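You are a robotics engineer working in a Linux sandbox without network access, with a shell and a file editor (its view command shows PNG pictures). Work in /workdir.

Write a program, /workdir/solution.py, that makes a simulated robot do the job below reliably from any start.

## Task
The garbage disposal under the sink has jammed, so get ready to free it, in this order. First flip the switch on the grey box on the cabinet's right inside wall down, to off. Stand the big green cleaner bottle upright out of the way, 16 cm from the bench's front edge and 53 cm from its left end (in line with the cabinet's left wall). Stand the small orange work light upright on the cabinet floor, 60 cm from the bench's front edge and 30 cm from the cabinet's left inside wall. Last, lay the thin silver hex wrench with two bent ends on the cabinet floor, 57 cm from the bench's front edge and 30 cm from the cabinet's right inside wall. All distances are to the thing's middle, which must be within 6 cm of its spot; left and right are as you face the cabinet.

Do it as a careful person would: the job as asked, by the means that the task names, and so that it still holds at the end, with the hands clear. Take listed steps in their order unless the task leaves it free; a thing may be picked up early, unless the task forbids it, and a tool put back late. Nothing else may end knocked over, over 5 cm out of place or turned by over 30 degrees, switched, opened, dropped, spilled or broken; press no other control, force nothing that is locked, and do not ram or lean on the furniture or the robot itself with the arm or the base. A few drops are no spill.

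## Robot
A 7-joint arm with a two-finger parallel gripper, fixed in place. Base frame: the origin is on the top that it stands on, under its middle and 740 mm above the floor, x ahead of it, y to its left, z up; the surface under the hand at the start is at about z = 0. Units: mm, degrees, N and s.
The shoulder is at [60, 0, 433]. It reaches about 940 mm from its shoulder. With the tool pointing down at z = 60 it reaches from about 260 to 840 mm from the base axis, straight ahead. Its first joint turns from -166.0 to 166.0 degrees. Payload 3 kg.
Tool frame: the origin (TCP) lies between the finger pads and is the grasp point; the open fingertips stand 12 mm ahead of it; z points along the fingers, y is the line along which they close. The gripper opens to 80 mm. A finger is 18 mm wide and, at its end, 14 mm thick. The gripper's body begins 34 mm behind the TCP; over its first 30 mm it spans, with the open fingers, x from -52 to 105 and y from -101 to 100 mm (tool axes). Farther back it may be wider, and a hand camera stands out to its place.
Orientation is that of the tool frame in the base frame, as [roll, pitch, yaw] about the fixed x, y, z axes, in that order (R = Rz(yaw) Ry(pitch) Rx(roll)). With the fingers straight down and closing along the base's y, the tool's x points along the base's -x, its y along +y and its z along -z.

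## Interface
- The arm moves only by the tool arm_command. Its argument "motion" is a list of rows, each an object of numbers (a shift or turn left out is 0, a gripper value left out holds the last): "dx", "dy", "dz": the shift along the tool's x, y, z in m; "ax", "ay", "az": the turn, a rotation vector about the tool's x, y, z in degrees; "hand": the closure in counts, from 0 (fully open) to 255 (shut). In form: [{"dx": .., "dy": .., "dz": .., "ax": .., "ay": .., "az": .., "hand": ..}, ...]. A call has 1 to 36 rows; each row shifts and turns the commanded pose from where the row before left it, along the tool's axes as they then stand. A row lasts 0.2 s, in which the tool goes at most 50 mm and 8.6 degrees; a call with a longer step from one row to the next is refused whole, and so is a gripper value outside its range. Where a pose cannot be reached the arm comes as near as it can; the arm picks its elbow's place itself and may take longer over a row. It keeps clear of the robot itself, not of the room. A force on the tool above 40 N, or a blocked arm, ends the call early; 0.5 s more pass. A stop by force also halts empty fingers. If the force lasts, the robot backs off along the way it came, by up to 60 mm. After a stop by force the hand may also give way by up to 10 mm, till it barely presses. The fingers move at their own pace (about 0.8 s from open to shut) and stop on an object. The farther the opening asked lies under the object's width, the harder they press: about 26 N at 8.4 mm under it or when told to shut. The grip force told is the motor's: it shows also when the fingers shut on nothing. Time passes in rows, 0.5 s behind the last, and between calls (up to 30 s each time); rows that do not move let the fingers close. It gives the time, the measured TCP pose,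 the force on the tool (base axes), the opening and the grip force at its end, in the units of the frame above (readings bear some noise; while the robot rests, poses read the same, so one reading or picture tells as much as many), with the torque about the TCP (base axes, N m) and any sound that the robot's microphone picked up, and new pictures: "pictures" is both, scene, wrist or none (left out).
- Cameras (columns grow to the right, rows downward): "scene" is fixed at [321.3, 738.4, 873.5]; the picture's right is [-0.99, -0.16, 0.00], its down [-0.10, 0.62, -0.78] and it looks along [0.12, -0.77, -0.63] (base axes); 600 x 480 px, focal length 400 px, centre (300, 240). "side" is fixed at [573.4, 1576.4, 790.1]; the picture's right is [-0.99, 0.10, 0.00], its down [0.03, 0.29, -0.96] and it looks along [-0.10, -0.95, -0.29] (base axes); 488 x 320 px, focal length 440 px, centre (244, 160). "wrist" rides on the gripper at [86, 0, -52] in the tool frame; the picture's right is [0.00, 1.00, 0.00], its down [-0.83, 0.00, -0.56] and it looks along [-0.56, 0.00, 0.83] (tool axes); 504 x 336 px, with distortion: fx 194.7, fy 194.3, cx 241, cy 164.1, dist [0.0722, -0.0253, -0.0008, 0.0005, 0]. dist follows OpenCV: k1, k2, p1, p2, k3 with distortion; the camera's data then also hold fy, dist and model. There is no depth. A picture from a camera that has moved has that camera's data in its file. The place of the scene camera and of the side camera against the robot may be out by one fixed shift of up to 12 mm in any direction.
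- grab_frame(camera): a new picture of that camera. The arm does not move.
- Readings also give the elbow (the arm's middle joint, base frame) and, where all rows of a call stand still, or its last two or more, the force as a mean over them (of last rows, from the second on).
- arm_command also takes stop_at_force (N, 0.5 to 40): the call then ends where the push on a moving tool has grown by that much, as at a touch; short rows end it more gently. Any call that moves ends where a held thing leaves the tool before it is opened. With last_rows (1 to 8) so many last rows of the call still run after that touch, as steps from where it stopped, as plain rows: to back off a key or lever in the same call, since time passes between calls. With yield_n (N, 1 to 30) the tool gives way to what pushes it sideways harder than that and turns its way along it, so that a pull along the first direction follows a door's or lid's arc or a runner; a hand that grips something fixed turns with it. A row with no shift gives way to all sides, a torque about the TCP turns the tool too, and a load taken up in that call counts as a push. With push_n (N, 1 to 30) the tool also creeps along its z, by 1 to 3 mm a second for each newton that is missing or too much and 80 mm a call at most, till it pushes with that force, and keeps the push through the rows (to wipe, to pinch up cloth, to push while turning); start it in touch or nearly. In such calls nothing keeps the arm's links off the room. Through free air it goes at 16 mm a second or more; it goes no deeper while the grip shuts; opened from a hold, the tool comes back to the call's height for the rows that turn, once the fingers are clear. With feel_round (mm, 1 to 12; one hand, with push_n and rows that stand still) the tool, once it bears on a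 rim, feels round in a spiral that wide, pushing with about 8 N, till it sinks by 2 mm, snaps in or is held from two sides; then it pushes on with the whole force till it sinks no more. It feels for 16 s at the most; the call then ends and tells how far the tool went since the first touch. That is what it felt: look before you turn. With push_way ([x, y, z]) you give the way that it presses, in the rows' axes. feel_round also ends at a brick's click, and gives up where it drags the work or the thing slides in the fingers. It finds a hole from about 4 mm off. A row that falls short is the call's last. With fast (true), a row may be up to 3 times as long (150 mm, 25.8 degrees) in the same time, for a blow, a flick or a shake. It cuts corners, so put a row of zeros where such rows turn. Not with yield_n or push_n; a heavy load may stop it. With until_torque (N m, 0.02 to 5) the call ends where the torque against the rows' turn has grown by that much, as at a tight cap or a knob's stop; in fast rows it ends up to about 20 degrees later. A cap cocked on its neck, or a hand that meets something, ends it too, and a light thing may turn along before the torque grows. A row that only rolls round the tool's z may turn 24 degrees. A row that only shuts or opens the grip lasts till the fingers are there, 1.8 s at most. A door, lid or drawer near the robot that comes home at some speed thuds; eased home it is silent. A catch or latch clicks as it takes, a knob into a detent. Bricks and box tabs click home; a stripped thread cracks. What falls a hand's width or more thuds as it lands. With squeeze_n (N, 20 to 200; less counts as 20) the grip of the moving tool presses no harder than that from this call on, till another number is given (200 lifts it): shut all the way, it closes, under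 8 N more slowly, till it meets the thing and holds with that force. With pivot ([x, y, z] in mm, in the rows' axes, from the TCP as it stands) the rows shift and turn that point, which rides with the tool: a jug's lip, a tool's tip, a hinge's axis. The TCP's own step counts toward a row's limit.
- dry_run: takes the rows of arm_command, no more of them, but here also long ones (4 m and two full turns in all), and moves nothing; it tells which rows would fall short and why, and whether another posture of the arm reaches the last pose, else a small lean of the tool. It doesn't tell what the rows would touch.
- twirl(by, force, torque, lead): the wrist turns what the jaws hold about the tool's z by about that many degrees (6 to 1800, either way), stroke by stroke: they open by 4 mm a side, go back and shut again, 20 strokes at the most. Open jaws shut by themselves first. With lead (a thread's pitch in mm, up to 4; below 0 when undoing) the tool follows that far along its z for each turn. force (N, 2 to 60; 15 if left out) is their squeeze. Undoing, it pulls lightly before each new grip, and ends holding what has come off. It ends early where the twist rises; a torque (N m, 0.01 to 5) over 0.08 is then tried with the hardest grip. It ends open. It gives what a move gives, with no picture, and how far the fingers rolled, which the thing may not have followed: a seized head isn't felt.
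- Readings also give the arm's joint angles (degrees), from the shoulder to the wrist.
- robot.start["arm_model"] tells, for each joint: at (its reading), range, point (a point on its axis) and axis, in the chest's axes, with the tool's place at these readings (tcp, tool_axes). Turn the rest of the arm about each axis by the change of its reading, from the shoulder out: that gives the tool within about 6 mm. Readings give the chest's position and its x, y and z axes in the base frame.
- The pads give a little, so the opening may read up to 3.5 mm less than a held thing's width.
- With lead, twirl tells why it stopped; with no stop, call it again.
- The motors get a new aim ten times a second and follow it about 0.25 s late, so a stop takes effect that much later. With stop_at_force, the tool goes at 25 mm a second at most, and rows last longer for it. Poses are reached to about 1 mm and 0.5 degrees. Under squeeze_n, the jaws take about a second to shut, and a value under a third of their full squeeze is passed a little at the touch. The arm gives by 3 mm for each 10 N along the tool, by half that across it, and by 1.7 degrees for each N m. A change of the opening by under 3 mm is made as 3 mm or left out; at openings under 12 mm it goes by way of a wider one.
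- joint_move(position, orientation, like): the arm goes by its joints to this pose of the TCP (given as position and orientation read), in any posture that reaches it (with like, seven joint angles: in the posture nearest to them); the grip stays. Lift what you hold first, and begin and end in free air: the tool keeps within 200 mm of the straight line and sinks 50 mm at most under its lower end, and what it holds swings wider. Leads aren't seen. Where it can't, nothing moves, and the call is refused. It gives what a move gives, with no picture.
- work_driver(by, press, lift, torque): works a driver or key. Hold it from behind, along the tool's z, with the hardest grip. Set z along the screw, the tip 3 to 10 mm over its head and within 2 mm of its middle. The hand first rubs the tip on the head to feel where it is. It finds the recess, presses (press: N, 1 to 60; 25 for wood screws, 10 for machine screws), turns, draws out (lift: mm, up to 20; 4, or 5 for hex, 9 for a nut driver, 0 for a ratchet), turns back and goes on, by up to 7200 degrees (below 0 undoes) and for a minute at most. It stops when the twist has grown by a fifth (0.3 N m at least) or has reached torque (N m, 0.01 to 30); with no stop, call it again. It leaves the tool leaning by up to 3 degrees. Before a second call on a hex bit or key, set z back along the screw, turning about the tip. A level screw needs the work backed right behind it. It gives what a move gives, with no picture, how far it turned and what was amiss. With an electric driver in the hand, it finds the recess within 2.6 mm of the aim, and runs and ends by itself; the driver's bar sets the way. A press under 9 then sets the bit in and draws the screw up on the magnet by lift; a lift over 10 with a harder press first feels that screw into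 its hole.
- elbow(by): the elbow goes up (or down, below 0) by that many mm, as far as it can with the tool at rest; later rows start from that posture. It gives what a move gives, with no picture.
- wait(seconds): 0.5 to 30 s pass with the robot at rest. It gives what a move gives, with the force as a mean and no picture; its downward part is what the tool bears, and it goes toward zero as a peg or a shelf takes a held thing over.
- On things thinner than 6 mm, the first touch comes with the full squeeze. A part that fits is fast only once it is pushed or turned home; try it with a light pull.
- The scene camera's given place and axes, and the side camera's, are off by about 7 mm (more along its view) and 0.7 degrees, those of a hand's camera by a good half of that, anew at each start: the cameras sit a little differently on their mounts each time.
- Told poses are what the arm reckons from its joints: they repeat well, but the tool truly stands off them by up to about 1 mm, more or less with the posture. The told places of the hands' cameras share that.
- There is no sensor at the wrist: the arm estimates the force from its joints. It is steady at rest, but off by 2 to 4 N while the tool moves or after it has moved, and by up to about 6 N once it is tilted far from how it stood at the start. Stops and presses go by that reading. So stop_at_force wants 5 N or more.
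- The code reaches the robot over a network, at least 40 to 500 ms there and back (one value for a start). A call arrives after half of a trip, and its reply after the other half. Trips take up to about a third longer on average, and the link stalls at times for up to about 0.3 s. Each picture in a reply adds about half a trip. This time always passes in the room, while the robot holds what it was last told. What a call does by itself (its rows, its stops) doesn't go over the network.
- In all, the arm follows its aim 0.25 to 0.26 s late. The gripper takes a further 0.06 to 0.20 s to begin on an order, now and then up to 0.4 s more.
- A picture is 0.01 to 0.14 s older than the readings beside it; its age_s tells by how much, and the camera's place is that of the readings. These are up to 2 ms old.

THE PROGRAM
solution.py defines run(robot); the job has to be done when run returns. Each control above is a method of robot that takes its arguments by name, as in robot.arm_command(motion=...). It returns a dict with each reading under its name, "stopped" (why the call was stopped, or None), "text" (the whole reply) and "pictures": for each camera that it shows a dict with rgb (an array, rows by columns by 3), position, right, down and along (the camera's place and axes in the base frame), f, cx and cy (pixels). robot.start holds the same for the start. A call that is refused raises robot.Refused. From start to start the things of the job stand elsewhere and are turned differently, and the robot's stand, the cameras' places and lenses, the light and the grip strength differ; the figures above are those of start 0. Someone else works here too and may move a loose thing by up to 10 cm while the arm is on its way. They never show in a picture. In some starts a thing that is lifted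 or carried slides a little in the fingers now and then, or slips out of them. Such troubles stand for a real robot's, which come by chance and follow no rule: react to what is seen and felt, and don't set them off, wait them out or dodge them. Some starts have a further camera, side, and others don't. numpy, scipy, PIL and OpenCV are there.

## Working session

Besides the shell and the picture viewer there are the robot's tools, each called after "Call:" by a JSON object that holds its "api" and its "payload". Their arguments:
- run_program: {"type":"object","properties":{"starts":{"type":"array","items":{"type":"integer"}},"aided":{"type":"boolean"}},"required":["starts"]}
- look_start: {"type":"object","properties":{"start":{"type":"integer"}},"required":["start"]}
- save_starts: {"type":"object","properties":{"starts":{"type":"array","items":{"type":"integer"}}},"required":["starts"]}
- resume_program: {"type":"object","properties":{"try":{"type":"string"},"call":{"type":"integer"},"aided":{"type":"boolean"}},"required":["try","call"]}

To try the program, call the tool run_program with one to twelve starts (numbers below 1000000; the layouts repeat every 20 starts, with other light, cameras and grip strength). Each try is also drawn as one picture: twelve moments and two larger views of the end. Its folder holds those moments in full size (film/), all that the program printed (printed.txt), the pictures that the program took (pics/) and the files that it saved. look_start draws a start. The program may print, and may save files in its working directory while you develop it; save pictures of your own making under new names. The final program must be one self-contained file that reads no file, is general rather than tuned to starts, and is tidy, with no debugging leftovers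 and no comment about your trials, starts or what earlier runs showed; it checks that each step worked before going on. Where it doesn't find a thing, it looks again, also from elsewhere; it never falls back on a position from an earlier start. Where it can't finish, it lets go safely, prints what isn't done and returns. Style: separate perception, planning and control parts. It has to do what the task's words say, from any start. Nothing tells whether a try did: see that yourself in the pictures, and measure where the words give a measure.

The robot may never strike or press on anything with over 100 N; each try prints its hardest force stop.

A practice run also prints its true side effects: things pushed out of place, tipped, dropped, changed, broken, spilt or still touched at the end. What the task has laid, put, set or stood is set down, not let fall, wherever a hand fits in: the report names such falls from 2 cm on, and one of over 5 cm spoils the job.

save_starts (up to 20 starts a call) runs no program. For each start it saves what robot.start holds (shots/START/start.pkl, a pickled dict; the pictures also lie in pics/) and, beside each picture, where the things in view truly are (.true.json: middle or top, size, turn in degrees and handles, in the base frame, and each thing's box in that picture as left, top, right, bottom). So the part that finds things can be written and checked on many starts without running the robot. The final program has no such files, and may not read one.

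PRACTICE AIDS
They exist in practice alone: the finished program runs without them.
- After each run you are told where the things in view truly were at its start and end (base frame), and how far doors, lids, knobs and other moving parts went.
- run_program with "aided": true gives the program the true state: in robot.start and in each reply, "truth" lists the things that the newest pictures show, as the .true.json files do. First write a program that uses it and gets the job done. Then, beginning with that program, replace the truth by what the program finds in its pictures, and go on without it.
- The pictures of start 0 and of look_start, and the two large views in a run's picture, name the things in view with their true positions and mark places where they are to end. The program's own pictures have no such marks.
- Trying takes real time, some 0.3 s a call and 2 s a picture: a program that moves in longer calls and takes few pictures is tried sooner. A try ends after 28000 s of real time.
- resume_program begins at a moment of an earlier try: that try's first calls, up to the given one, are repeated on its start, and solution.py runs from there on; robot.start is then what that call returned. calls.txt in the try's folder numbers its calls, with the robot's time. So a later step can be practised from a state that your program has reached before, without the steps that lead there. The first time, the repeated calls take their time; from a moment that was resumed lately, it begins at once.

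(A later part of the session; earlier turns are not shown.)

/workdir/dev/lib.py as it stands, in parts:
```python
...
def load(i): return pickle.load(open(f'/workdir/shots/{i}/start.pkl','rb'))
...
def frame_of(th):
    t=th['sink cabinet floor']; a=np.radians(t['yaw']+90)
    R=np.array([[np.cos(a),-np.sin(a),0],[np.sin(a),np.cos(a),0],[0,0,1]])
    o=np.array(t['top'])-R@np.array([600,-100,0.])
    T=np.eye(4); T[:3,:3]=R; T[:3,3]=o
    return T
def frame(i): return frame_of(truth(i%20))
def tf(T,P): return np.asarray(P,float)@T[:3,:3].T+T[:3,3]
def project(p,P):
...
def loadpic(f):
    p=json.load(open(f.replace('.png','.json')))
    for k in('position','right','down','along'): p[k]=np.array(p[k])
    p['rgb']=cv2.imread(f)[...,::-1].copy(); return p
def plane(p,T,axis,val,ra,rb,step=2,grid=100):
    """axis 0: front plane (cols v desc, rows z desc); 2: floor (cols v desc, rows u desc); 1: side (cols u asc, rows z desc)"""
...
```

View /workdir/viz/a.png

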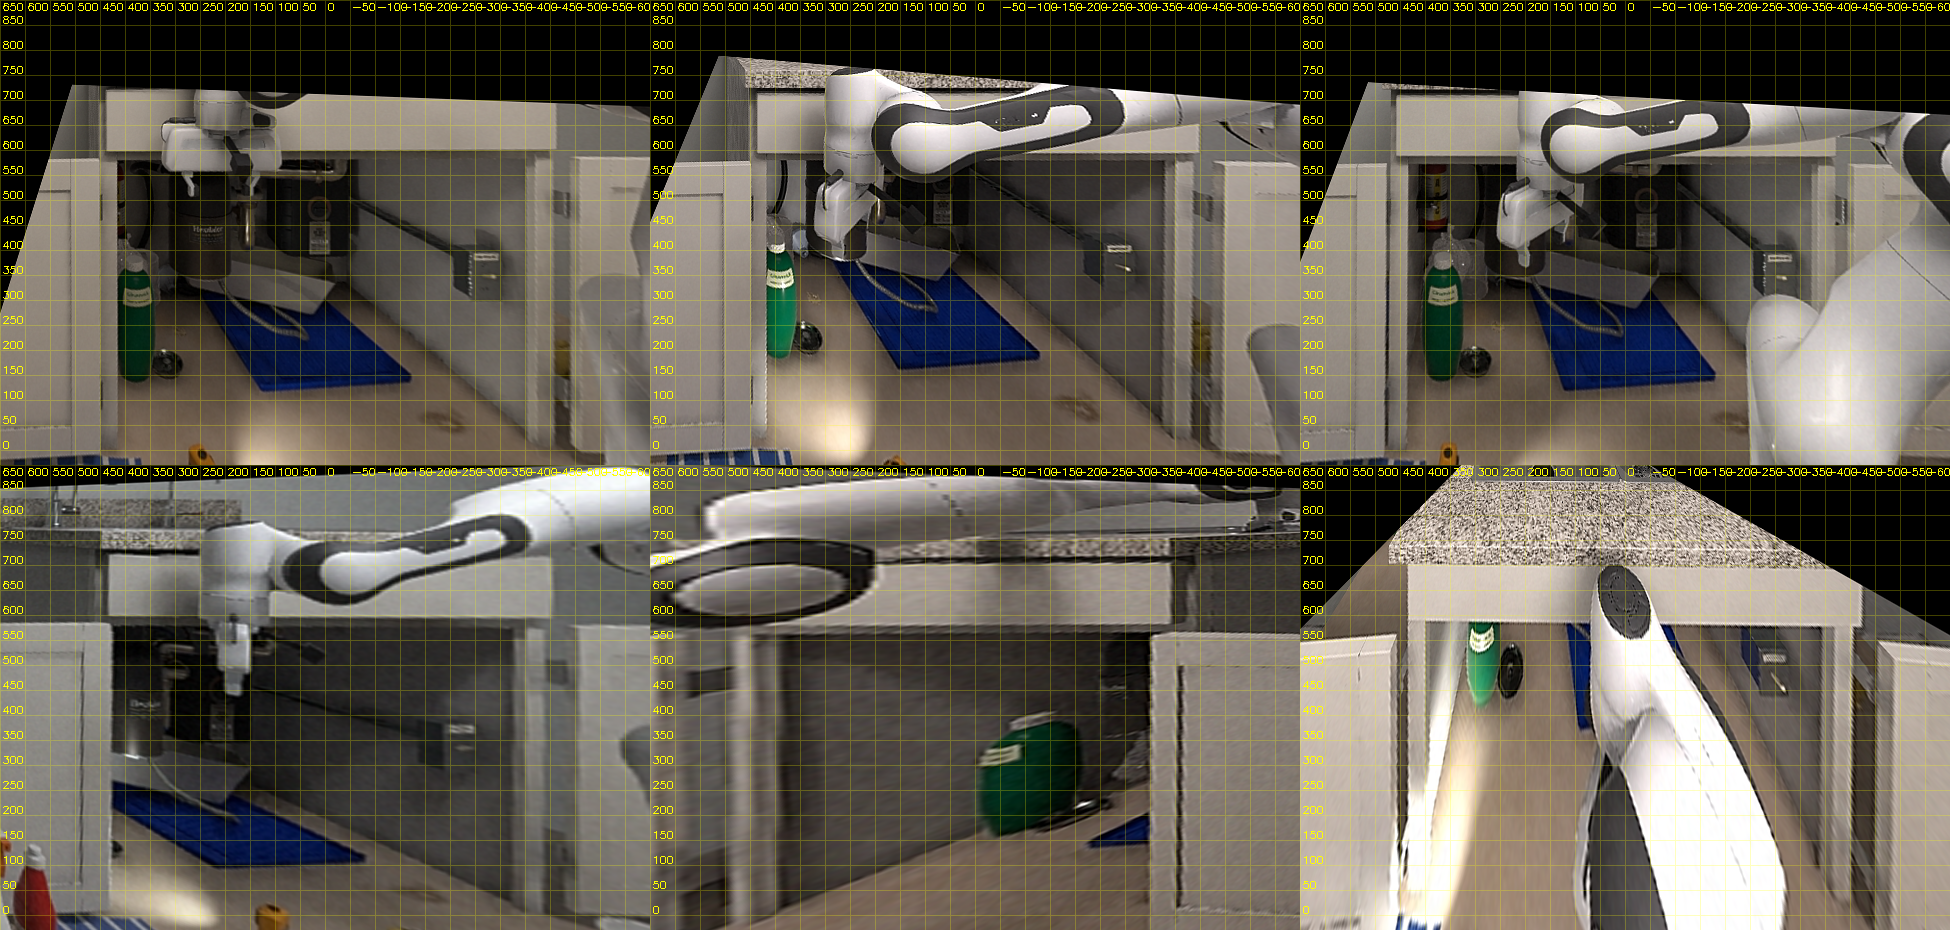

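```bash
cd /workdir/dev; cat > kin.py <<'E'
import numpy as np
from scipy.spatial.transform import Rotation as Rot
# modified DH (a, d, alpha) of the arm
DH=[(0,333,0),(0,0,-90),(0,316,90),(82.5,0,90),(-82.5,384,-90),(0,0,90),(88,0,90)]
SG=np.array([1,1,1,-1,1,-1,1.]); OF=np.array([0,0,0,0,0,180,45.])
LO=np.array([-164,-99,-164,6,-164,-33,-209.]); HI=np.array([164,99,164,174,164,179,119.])
def frames(q,tool=207.):
    th=np.radians(np.asarray(q)*SG+OF); T=np.eye(4); T[:3,3]=(60,0,100); out=[]
    for (a,d,al),t in zip(DH,th):
        ca,sa=np.cos(np.radians(al)),np.sin(np.radians(al)); c,s=np.cos(t),np.sin(t)
        T=T@np.array([[c,-s,0,a],[s*ca,c*ca,-sa,-sa*d],[s*sa,c*sa,ca,ca*d],[0,0,0,1]]); out.append(T)
    E=np.eye(4); E[:3,:3]=Rot.from_euler('z',135,degrees=True).as_matrix(); E[2,3]=tool
    out.append(T@E); return np.array(out)
SPH={0:[(0,-80,0,60),(0,-30,0,60),(0,0,-120,60),(0,0,-170,60)],
1:[(0,0,30,60),(0,0,80,60),(0,-120,0,60),(0,-170,0,60)],
2:[(0,0,-60,55),(0,0,-100,60),(80,60,0,55),(80,20,0,55),(40,30,-30,55)],
3:[(0,0,20,55),(0,0,60,55),(-80,95,0,60),(-80,60,0,55),(-40,30,30,55)],
4:[(0,55,0,55),(0,80,0,50),(0,0,-220,60),(0,40,-180,50),(0,70,-140,40),(0,82,-100,38),(0,88,-55,40)],
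5:[(0,0,0,55),(88,35,0,50),(88,-10,0,50),(45,5,0,50)],
6:[(0,0,70,48),(35,35,82,32),(52,52,85,24)]}
E
python3 - <<'E'
from lib import *; from kin import *
for i in range(0,20,3):
    s=load(i); F=frames(s['arm_model']['at'])
    print(F[-1][:3,3].round(1),s['position'],F[3][:3,3].round(1),s['elbow'],Rot.from_matrix(F[-1][:3,:3]).as_euler('xyz',degrees=True).round(2),s['orientation'])
ims=[]
for i,c in [(0,'scene'),(6,'scene'),(0,'side'),(7,'scene')]:
    s=load(i); p=s['pictures'][c]; F=frames(s['arm_model']['at']); k=900/p['rgb'].shape[1]
    im=cv2.resize(p['rgb'][...,::-1],None,fx=k,fy=k,interpolation=cv2.INTER_CUBIC)
    for j,L in SPH.items():
        for x,y,z,r in L:
            P=tf(F[j],[x,y,z]); uv=project(p,P)*k; rr=r*p['f']/((P-p['position'])@p['along'])*k
            cv2.circle(im,tuple(int(a) for a in uv),int(rr),(0,255,0),1)
    for x in(-52,105):
        for y in(-100,100):
            a=project(p,tf(F[-1],[[x,y,-34],[x,y,-64]]))*k
            cv2.line(im,tuple(a[0].astype(int)),tuple(a[1].astype(int)),(0,0,255),2)
    o=np.zeros((720,900,3),np.uint8); o[:im.shape[0]]=im; ims.append(o)
cv2.imwrite('../viz/a.png',np.vstack([np.hstack(ims[k:k+2]) for k in (0,2)]))
E
```

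```text
[551.6 147.7 497.2] [551.4, 147.8, 497.3] [ 93.5  14.7 757.5] [93.9, 15.0, 757.9] [-1.8000e+02 -3.0000e-02 -1.7995e+02] [180.0, 0.0, -179.9]
[670.2 -46.7 679.2] [670.3, -46.6, 679.3] [232.9  -9.6 709.9] [232.8, -9.8, 710.3] [ 1.8000e+02 -4.0000e-02  1.7999e+02] [180.0, 0.0, -180.0]
[323.4 -92.2 527.4] [323.3, -92.2, 527.7] [-137.9   34.7  690.5] [-138.1, 35.0, 691.0] [ 1.7999e+02  4.0000e-02 -1.7992e+02] [180.0, 0.0, -179.9]
[322.2 -95.4 546.6] [322.1, -95.4, 546.5] [-136.    33.1  692.2] [-136.0, 32.9, 691.9] [ 1.7999e+02 -1.0000e-02 -1.7999e+02] [-180.0, 0.0, -180.0]
[450.5  32.2 496.9] [450.5, 32.3, 496.8] [-26.7   4.5 747.8] [-27.2, 4.8, 748.1] [-1.7997e+02 -8.0000e-02 -1.8000e+02] [-180.0, -0.1, 180.0]
[321.9  96.1 543.5] [321.8, 96.0, 543.4] [-137.3  -30.6  691.4] [-137.0, -31.0, 690.9] [1.7998e+02 2.0000e-02 1.7997e+02] [-180.0, 0.0, -180.0]
[328.3 -72.3 470.2] [328.4, -72.3, 470.1] [-143.9   20.6  687.3] [-144.1, 21.1, 687.0] [-1.7996e+02  1.6000e-01 -1.7987e+02] [180.0, 0.2, -179.9]
```

View /workdir/viz/a.png

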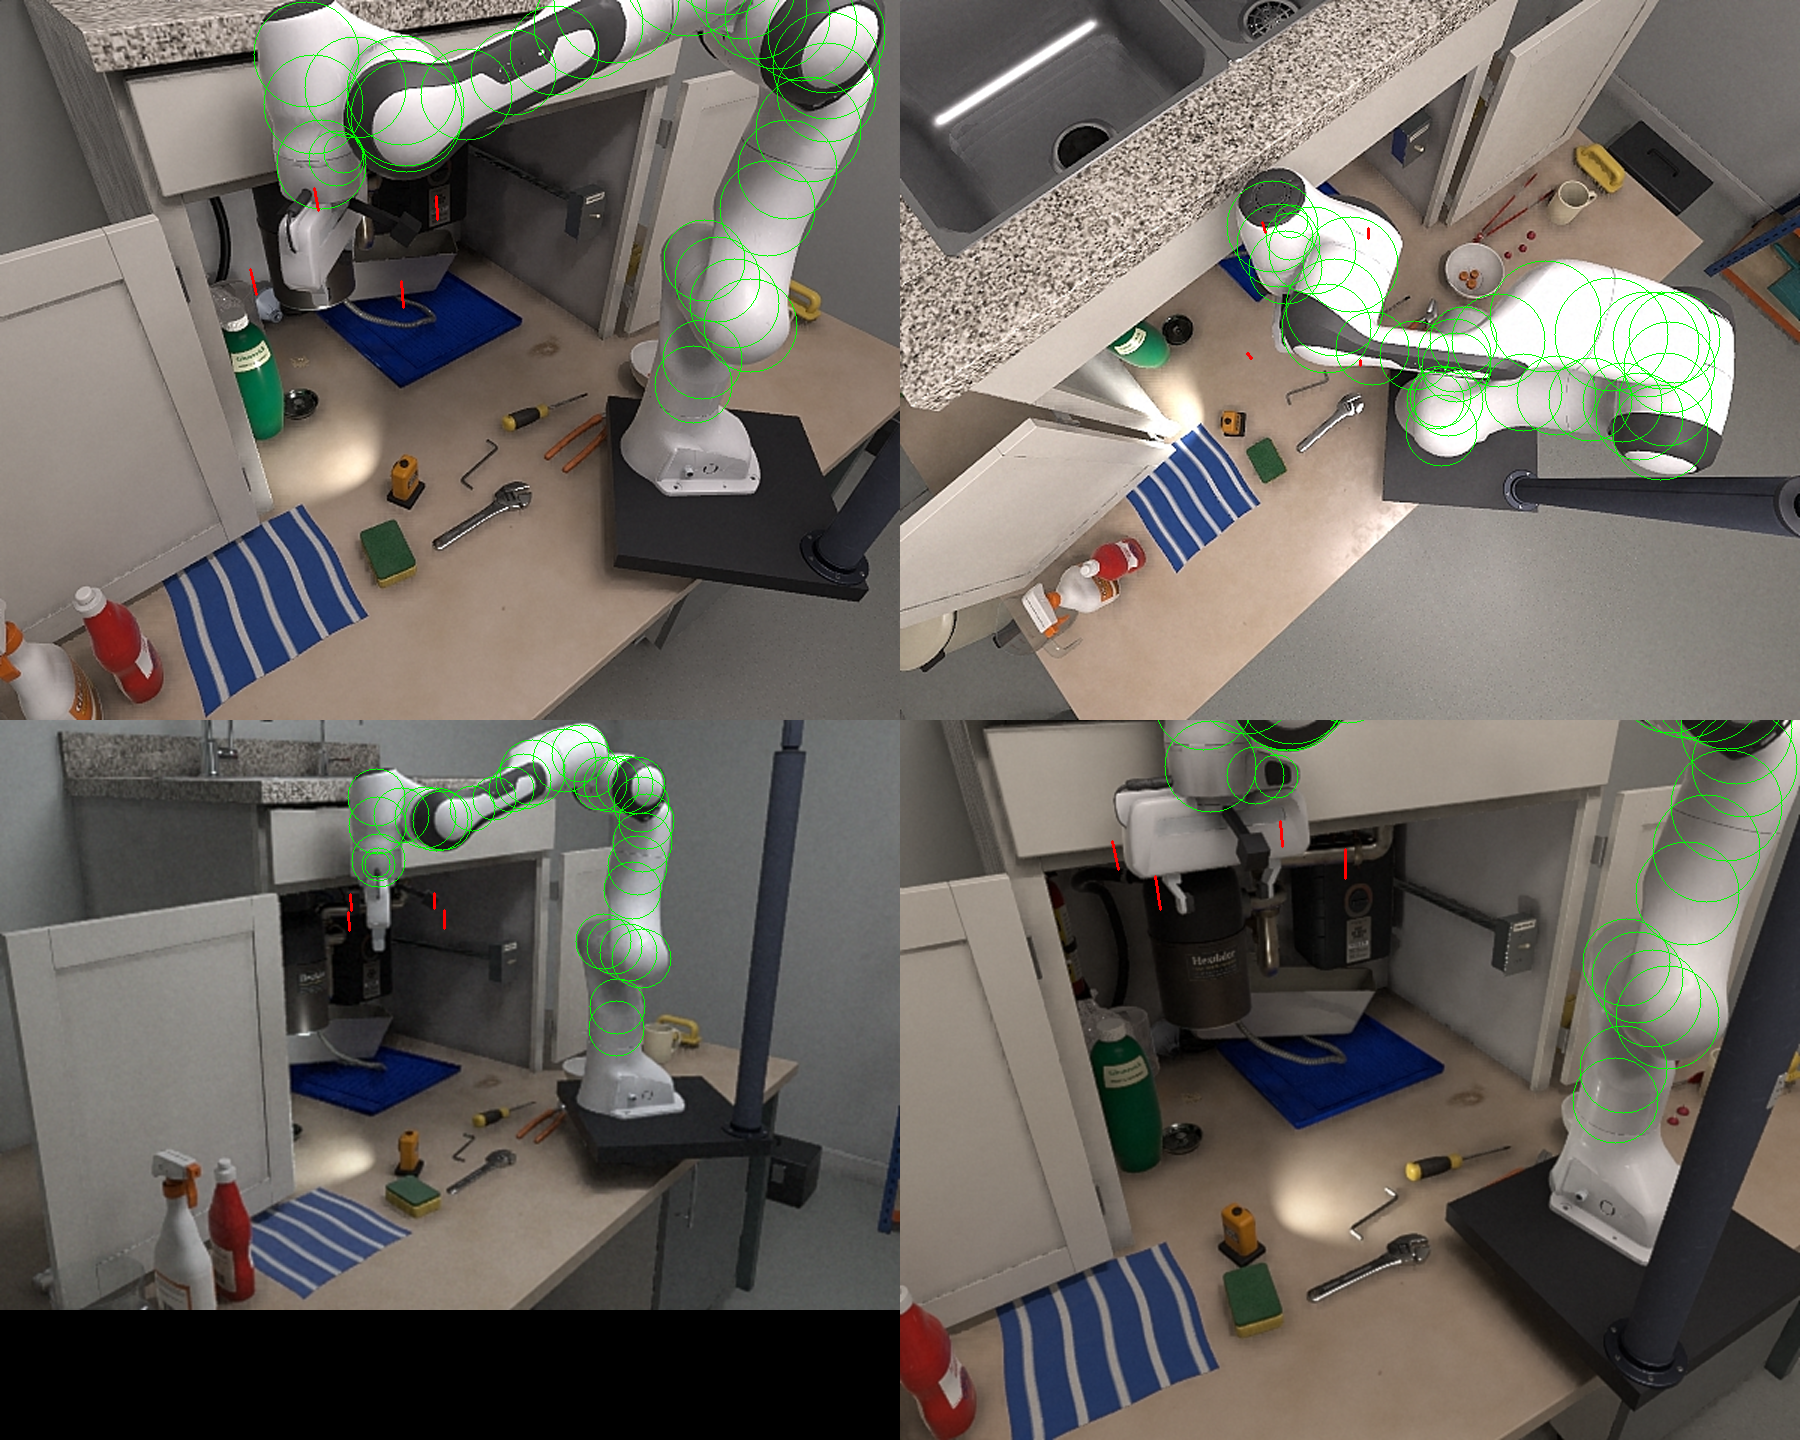

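```bash
cd /workdir/dev; python3 - <<'E'
from lib import *
ims=[plane(load(i)['pictures'][c],np.eye(4),2,100,(300,-300),(300,-300),step=1.25,grid=50) for i,c in[(7,'scene'),(0,'scene'),(2,'scene'),(3,'scene'),(4,'scene'),(9,'scene'),(1,'scene'),(6,'scene')]]
cv2.imwrite('../viz/a.png',np.vstack([np.hstack(ims[k:k+4]) for k in (0,4)]))
E
cat > /workdir/dev/ex.py <<'E'
import numpy as np, sys
from scipy.spatial.transform import Rotation as Rot
from kin import *
from lib import frame_of, tf
def pose_of(r):
    T=np.eye(4); T[:3,:3]=Rot.from_euler('xyz',r['orientation'],degrees=True).as_matrix(); T[:3,3]=r['position']; return T
def tool(az,down,roll=0):
    """az: heading of the fingers, down: pitch below level, roll 0: camera below / towards the robot"""
    a,d=np.radians(az),np.radians(down)
    z=np.array([np.cos(a)*np.cos(d),np.sin(a)*np.cos(d),-np.sin(d)]); y=np.array([-np.sin(a),np.cos(a),0]); x=np.cross(y,z)
    return np.stack([x,y,z],1)@Rot.from_euler('z',roll,degrees=True).as_matrix()
def P(p,R):
    T=np.eye(4); T[:3,:3]=R; T[:3,3]=p; return T
class Ex:
    def __init__(s,robot,C=None):
        s.robot=robot; s.r=robot.start
        s.C=C if C is not None else frame_of({t['name']:t for t in robot.start['truth']})
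    def show(s,tag=''):
        r=s.r; T=np.linalg.inv(s.C)@pose_of(r)
        print(tag,'t',r['clock'],'p',T[:3,3].round(1),'q',r['joint angles'],'F',r['ft_force'],'w',r['gripper_width'],r['grasp_force'],r['stopped'])
    def rows(s,T,step=30,rot=6,hand=None):
        A=pose_of(s.r); B=s.C@T
        rv=Rot.from_matrix(A[:3,:3].T@B[:3,:3]).as_rotvec(degrees=True); d=B[:3,3]-A[:3,3]
        n=int(max(1,np.ceil(np.linalg.norm(d)/step),np.ceil(np.linalg.norm(rv)/rot))); rows=[]
        for k in range(n):
            R=A[:3,:3]@Rot.from_rotvec(rv*k/n,degrees=True).as_matrix(); l=R.T@d/n/1000
            row=dict(dx=l[0],dy=l[1],dz=l[2],ax=rv[0]/n,ay=rv[1]/n,az=rv[2]/n)
            if hand is not None: row['hand']=hand
            rows.append({k:float(v) for k,v in row.items()})
        return rows
    def go(s,p,R,pics=None,step=30,rot=6,hand=None,**kw):
        rows=s.rows(P(p,R),step,rot,hand)
        for k in range(0,len(rows),36):
            a=dict(kw)
            if pics and k+36>=len(rows): a['pictures']=pics
            s.r=s.robot.arm_command(motion=rows[k:k+36],**a)
            if s.r['stopped']: break
        s.show('go %s'%(p,)); return s.r
    def hand(s,v,pics=None,**kw):
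        if pics: kw['pictures']=pics
        s.r=s.robot.arm_command(motion=[{'hand':v}],**kw); s.show('hand'); return s.r
E
cat > /workdir/solution.py <<'E'
import sys; sys.path.insert(0,'/workdir/dev')
from ex import *
def run(robot):
    e=Ex(robot); e.show()
    print(robot.start['truth'])
    print(e.go((420,-60,450),tool(0,90),'wrist')['text'])
    e.go((480,-100,350),tool(0,80),'wrist')
    e.go((500,-220,380),tool(-30,75),'wrist')
    e.go((510,-280,370),tool(-40,65),'both')
    e.go((480,-100,350),tool(0,80))
    e.go((520,150,330),tool(40,80),'wrist')
    e.go((580,220,280),tool(40,60),'wrist')
    e.go((620,260,280),tool(42,40),'both')
    e.go((480,200,250),tool(40,90),'wrist')
    e.go((450,280,180),tool(40,90),'wrist')
    e.go((420,80,150),tool(20,90),'wrist')
    r=robot.grab_frame(camera='side'); print(r.keys(), r['text'])
E
```

```text
(no output)
```

View /workdir/viz/a.png

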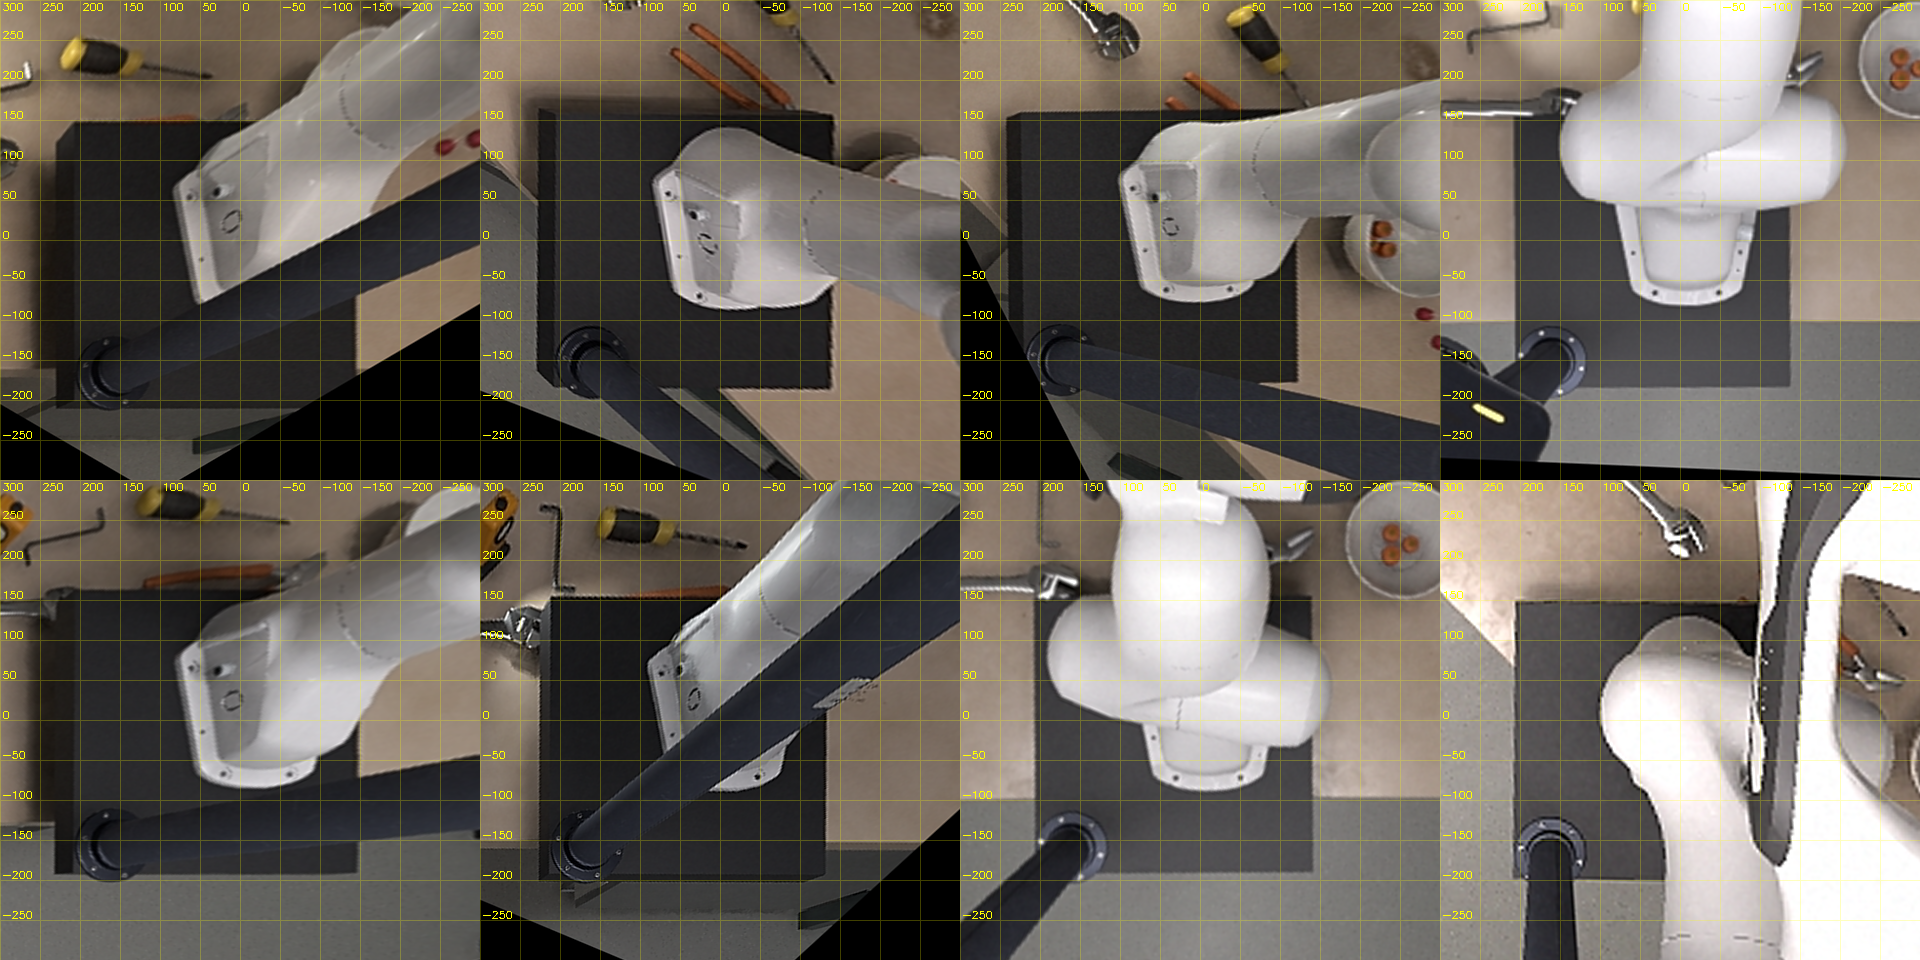

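Call:
{"api": "run_program", "payload": {"starts": [15], "aided": true}}

```text
start 15: the program ran to its end; ended at 22 s after 12 calls; force stops 0; side effects: none; picture: runs/003_start15/film.png
truly, at the start (base frame, mm): disposal switch middle [467.0, -289.0, 306.0], turned to 25.0 degrees (shut -25.0, open 25.0); green cleaner bottle middle [602.0, 455.0, 138.0], turned 142.0 degrees; work light middle [344.0, 431.0, 41.0], turned 25.0 degrees; sink cabinet floor top [480.0, 0.0, 0.0], turned -90.0 degrees; offset hex wrench middle [277.0, 178.0, 3.0], turned -121.0 degrees
truly, at the end (base frame, mm): green cleaner bottle middle [602.0, 455.0, 138.0], turned 142.0 degrees; work light middle [344.0, 431.0, 41.0], turned 25.0 degrees; sink cabinet floor top [480.0, 0.0, 0.0], turned -90.0 degrees; offset hex wrench middle [277.0, 178.0, 3.0], turned -121.0 degrees; adjustable spanner middle [170.0, 230.0, 8.0], turned -90.0 degrees; flat screwdriver middle [300.0, -40.0, 15.0], turned -96.0 degrees; work light button middle [344.0, 431.0, 85.0], slid to -0.0 (shut 0.0, open 3.0); sponge middle [200.0, 405.0, 16.0]; steel sink stopper middle [610.0, 373.0, 11.0], turned -90.0 degrees; white bottle cap middle [602.0, 455.0, 270.0], turned 142.0 degrees; dish cloth middle [264.0, 598.0, 1.0], its own corners [[137.0, 728.0, 1.0], [133.0, 481.0, 1.0], [383.0, 474.0, 1.0], [387.0, 721.0, 2.0]], 100% lying open
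truly, parts that move: disposal switch turns from -25 (shut) to 25 (open) degrees: 25 at the start, 25 to 25 on the way, 25 at the end; right cabinet door turns from 0 (shut) to 178 (open) degrees: 177 at the start, 177 to 177 on the way, 177 at the end; work light button slides from 0 (shut) to 3 (open) mm: -0 at the start, -0 to -0 on the way, -0 at the end; strap clasp turns from 0 (shut) to 90 (open) degrees: 0 at the start, 0 to 0 on the way, 0 at the end; extinguisher strap turns from 0 (shut) to 115 (open) degrees: 0 at the start, 0 to 0 on the way, 0 at the end; left cabinet door turns from 0 (shut) to 178 (open) degrees: 177 at the start, 177 to 177 on the way, 177 at the end
top_z': [0.0, 276.0]}, {'name': 'work light', 'centre': [344.0, 431.0, 41.0], 'size': [60.0, 50.0, 82.0], 'yaw': 25.0, 'tilt': 0, 'foot_top_z': [0.0, 82.0]}, {'name': 'sink cabinet floor', 'top': [480.0, 0.0, 0.0], 'size': [560.0, 110.0], 'yaw': -90.0}, {'name': 'offset hex wrench', 'centre': [277.0, 178.0, 3.0], 'size': [117.0, 56.0, 6.0], 'yaw': -121.0, 'tilt': 0, 'foot_top_z': [0.0, 6.0]}]
go (420, -60, 450) t 1.4 p [420.2 -59.8 450.1] q [8.6, -61.2, 0.6, 163.4, 0.7, 77.8, 8.8] F [-1.9, 0.2, 0.8] w 80.0 0.1 None
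clock: 1.4
position: [300.2, 40.2, 450.1]
orientation: [179.9, 0.0, -180.0]
ft_force: [-1.9, 0.2, 0.8]
ft_torque: [0.12, -0.26, 0.05]
gripper_width: 80.0
grasp_force: 0.1
joint angles: [8.6, -61.2, 0.6, 163.4, 0.7, 77.8, 8.8]
elbow: [-175.2, -35.0, 657.9]
joints allow a turn about the tool's z of: [40.0, -270.0]
chest position: [0.2, 0.1, 433.0]
chest axes: [[1.0, 0.0, 0.0], [0.0, 1.0, 0.0], [0.0, 0.0, 1.0]]
go (480, -100, 350) t 3.2 p [ 480.5 -100.4  350.3] q [22.8, -51.5, -29.3, 173.4, -31.3, 48.0, 21.6] F [-1.2, -0.7, 2.4] w 80.0 0.1 None
go (500, -220, 380) t 5.2 p [ 498.9 -219.5  380.5] q [6.4, -47.4, -29.8, 167.6, -35.8, 45.7, 35.6] F [-1.2, 0.3, 0.9] w 80.0 0.1 None
go (510, -280, 370) t 6.5 p [ 510.5 -280.2  370.4] q [-5.1, -38.8, -29.8, 168.1, -47.9, 28.6, 46.0] F [-1.2, 0.1, 2.6] w 80.0 0.1 None
go (480, -100, 350) t 8.9 p [479.5 -99.5 349.7] q [22.7, -51.4, -28.8, 173.5, -31.1, 48.0, 21.5] F [-0.4, 0.2, 1.4] w 80.0 0.0 None
go (520, 150, 330) t 11.7 p [491.5  53.1 334.1] q [47.2, -34.6, -25.5, 167.7, -24.3, 36.8, 18.7] F [0.2, 0.6, 1.1] w 80.0 0.1 stopped in row 7: the arm was blocked (hand on something outside); the commanded pose is now the measured one
go (580, 220, 280) t 14.7 p [579.9 220.4 279.9] q [56.4, 7.0, -7.0, 145.6, 63.7, -4.6, -55.3] F [-1.3, -1.2, 1.3] w 80.0 0.0 None
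go (620, 260, 280) t 16.0 p [586.2 227.2 282.4] q [51.3, 10.2, -1.0, 134.8, 107.6, -5.7, -100.1] F [-0.8, -0.2, 0.1] w 80.0 0.1 stopped in row 2: the arm was blocked; the commanded pose is now the measured one
go (480, 200, 250) t 18.4 p [479.1 199.8 249.6] q [89.4, -1.8, -44.8, 151.9, -2.5, 29.5, 6.9] F [0.0, -1.0, 2.2] w 80.0 0.1 None
go (450, 280, 180) t 19.9 p [450.6 281.1 179.5] q [88.5, 18.6, -30.2, 142.4, 23.9, 23.4, -2.5] F [-0.3, 0.8, 1.2] w 80.0 0.0 None
go (420, 80, 150) t 22.0 p [419.7  79.  150.5] q [70.6, 7.9, -21.9, 169.2, 42.7, 4.5, -14.1] F [-1.7, 0.3, 0.7] w 80.0 0.1 None
dict_keys(['stopped', 'text', 'taken', 'truth', 'pictures']) taken
```

View /workdir/runs/003_start15/film.png

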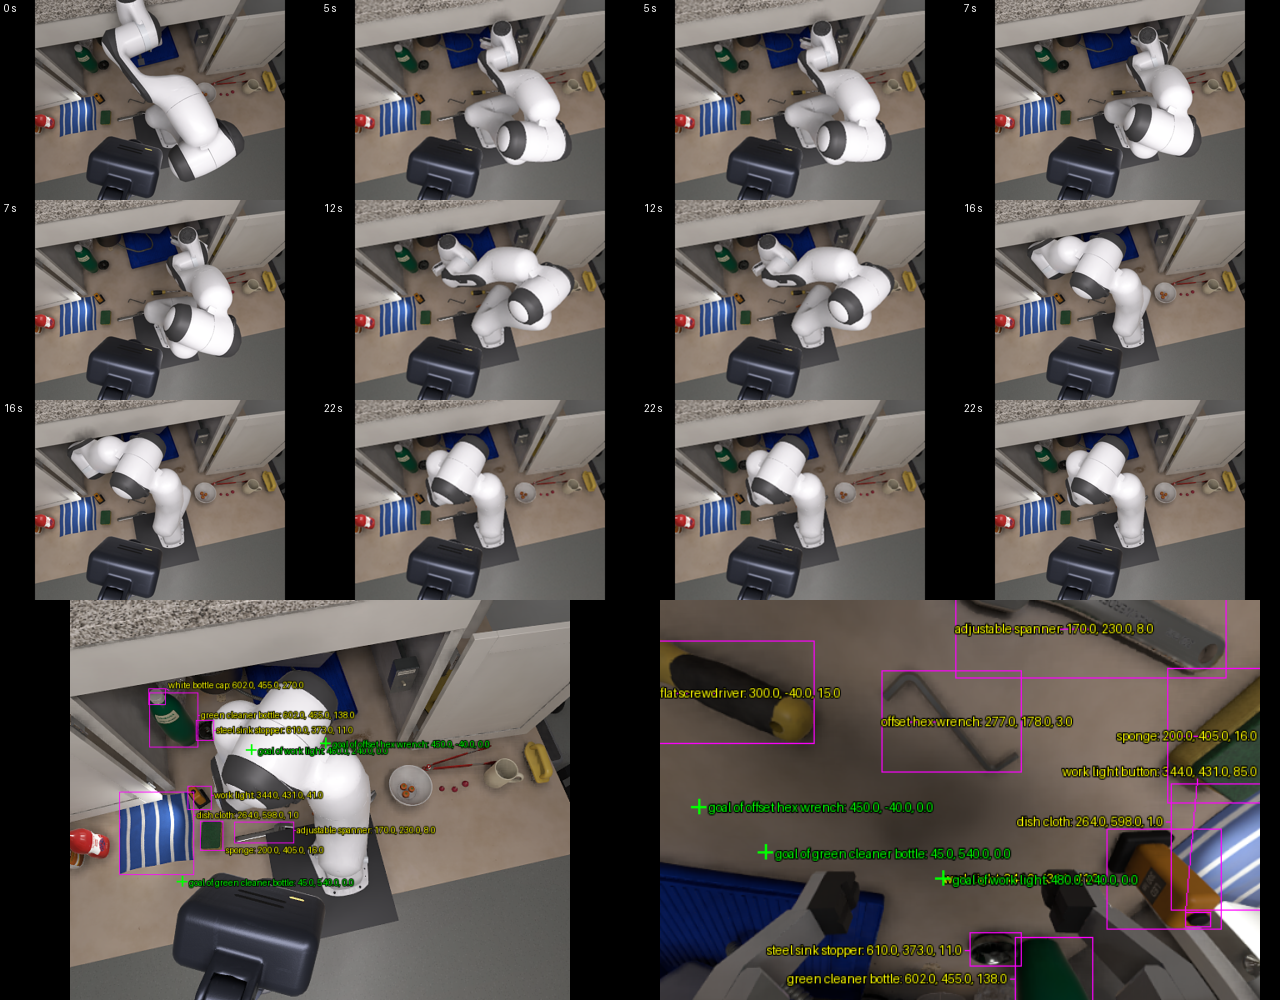

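```bash
cd /workdir/runs/003_start15; ls . pics film; cat calls.txt | cut -c1-300
```

```text
.:
calls.txt
film
film.png
pics
printed.txt
solution.py

film:
00_0s.png
01_5s.png
02_5s.png
03_7s.png
04_7s.png
05_12s.png
06_12s.png
07_16s.png
08_16s.png
09_22s.png
10_22s.png
11_22s.png

pics:
000_scene.json
000_scene.png
000_side.json
000_side.png
000_wrist.json
000_wrist.png
001_wrist.json
001_wrist.png
002_wrist.json
002_wrist.png
003_wrist.json
003_wrist.png
005_scene.json
005_scene.png
005_wrist.json
005_wrist.png
007_wrist.json
007_wrist.png
009_wrist.json
009_wrist.png
010_scene.json
010_scene.png
010_wrist.json
010_wrist.png
011_wrist.json
011_wrist.png
012_wrist.json
012_wrist.png
013_wrist.json
013_wrist.png
015_side.json
015_side.png
1 1.4 s arm_command
2 3.2 s arm_command
3 5.2 s arm_command
4 6.5 s arm_command
5 8.9 s arm_command
6 11.7 s arm_command
7 14.7 s arm_command
8 16.0 s arm_command
9 18.4 s arm_command
10 19.9 s arm_command
11 22.0 s arm_command
12 22.2 s grab_frame
```

```bash
cd /workdir/runs/003_start15; python3 - <<'E'
import cv2,numpy as np,glob
fs=sorted(glob.glob('pics/*_wrist.png'))[1:]
ims=[]
for f in fs:
    im=cv2.resize(cv2.imread(f),None,fx=1.3,fy=1.3,interpolation=cv2.INTER_CUBIC); cv2.putText(im,f[5:8],(5,25),0,0.9,(0,255,255),2); ims.append(im)
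while len(ims)%3: ims.append(ims[0]*0)
cv2.imwrite('/workdir/viz/a.png',np.vstack([np.hstack(ims[k:k+3]) for k in range(0,9,3)]))
E
```

```text
(no output)
```

View /workdir/viz/a.png

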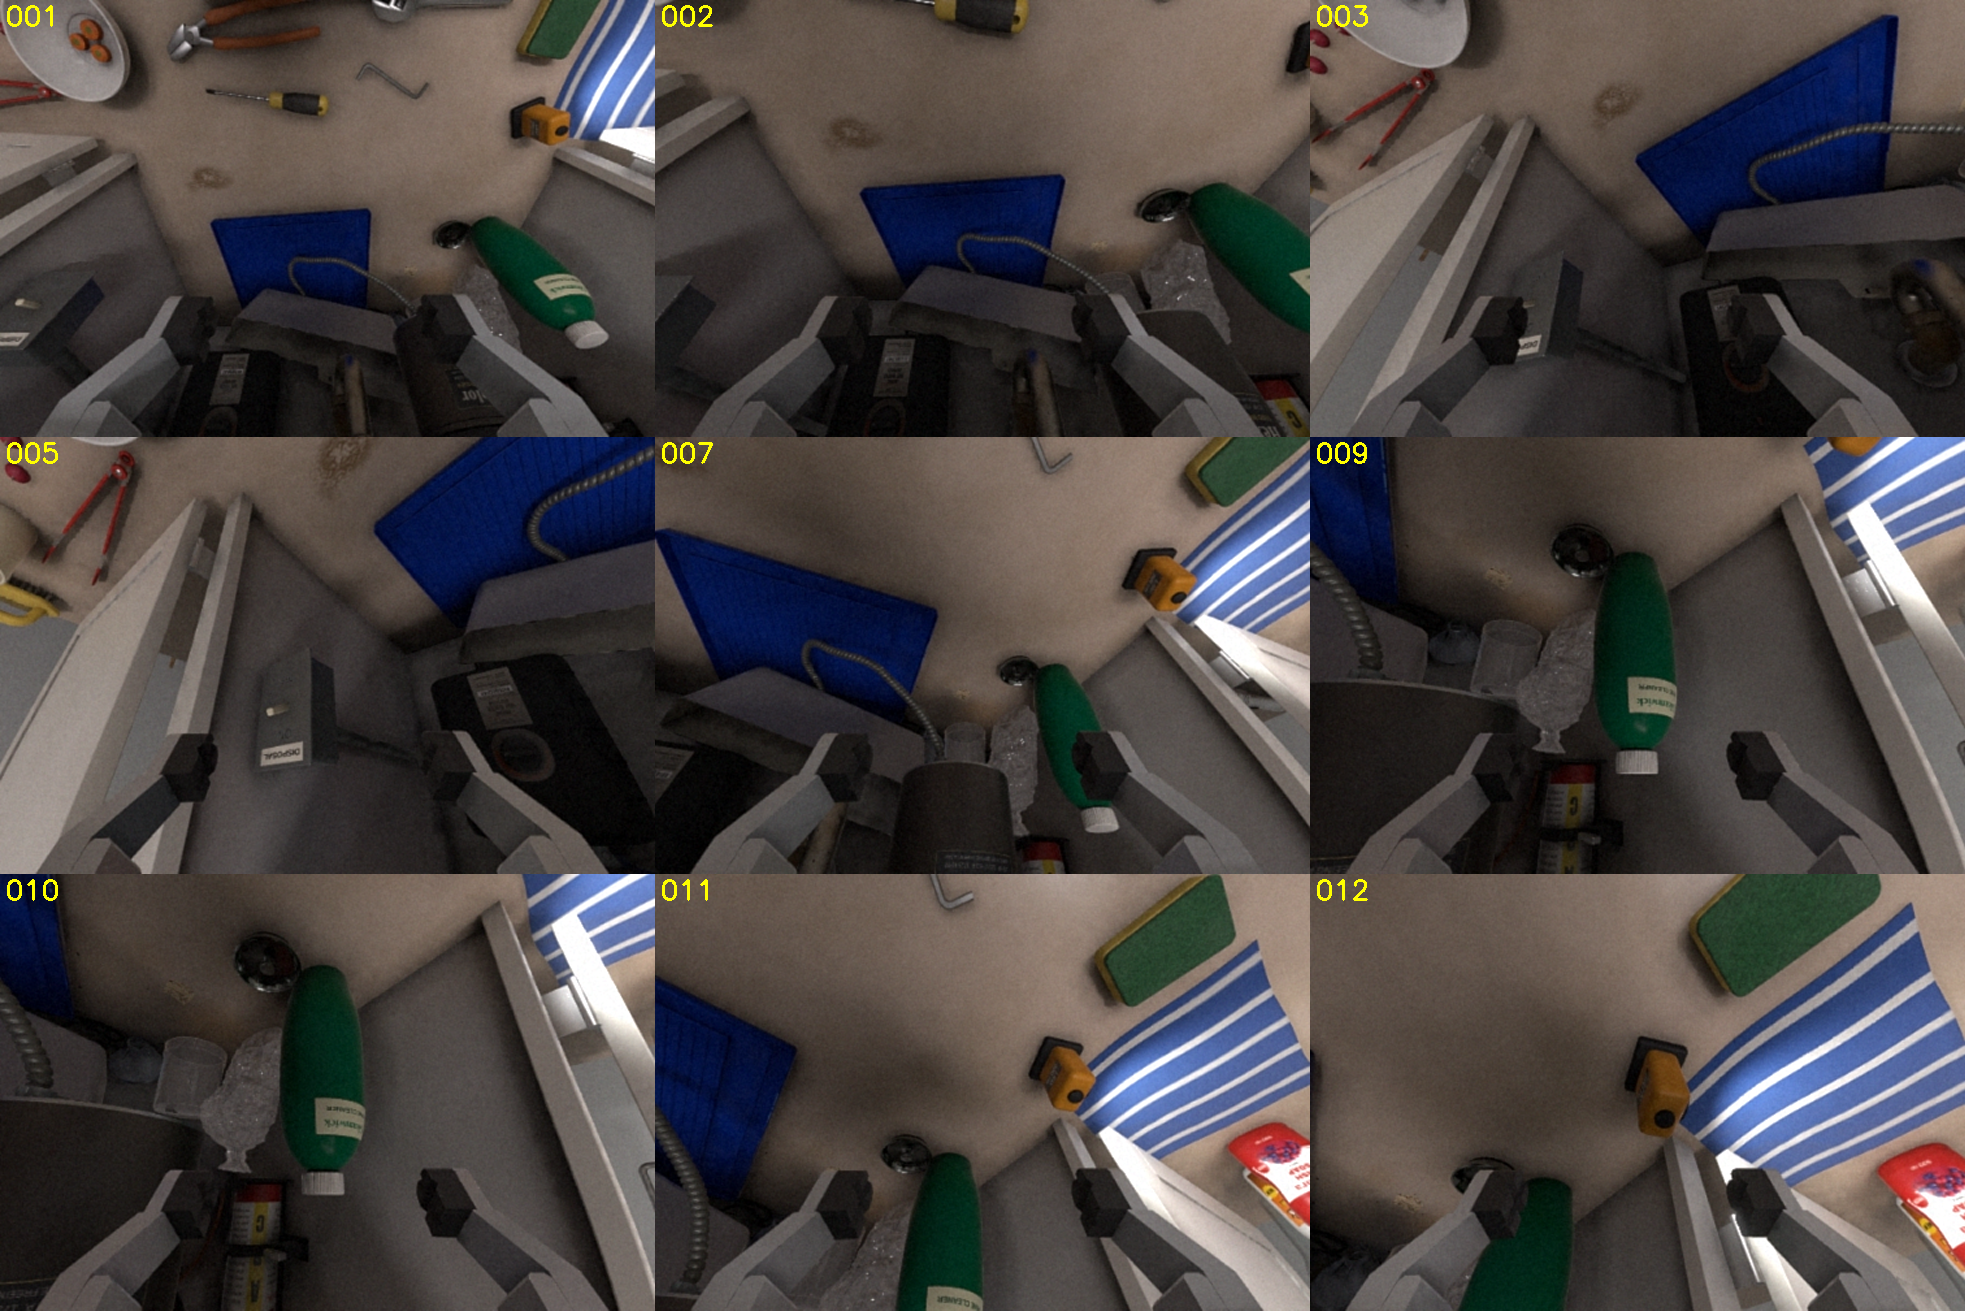

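```bash
cd /workdir/dev; python3 - <<'E'
from lib import *
C=frame(15); R='/workdir/runs/003_start15/pics/'
def gam(im,g=0.6): return (255*(im/255.)**g).astype(np.uint8)
def bottleview(p,C):
    b=tf(C,[722,355,0]); d=b-p['position']; a=np.arctan2(d[1],d[0])
    T=np.eye(4); T[:3,:3]=[[np.cos(a),-np.sin(a),0],[np.sin(a),np.cos(a),0],[0,0,1]]; T[:3,3]=b
    return gam(plane(p,T,0,0,(70,-70),(300,-20),step=0.5,grid=20))
ims=[bottleview(loadpic(R+f'{k}_wrist.png'),C) for k in('001','007','009','010')]+[bottleview(load(4)['pictures']['side'],frame(4)),bottleview(load(7)['pictures']['scene'],frame(7))]
top=np.hstack(ims)
ims=[gam(plane(loadpic(R+'005_wrist.png'),C,0,600,(-320,-460),(380,220),step=0.5,grid=20)),gam(plane(load(16)['pictures']['wrist'],frame(16),0,600,(-320,-460),(380,220),step=0.5,grid=20)),gam(plane(load(9)['pictures']['wrist'],frame(9),0,600,(-320,-460),(380,220),step=0.5,grid=20)),gam(plane(load(18)['pictures']['wrist'],frame(18),0,600,(-320,-460),(380,220),step=0.5,grid=20)),
gam(plane(loadpic(R+'005_wrist.png'),C,1,-360,(560,700),(380,220),step=0.5,grid=20)),gam(plane(loadpic(R+'003_wrist.png'),C,1,-360,(560,700),(380,220),step=0.5,grid=20))]
cv2.imwrite('../viz/a.png',np.vstack([top,np.hstack(ims)]))
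E
```

```text
(no output)
```

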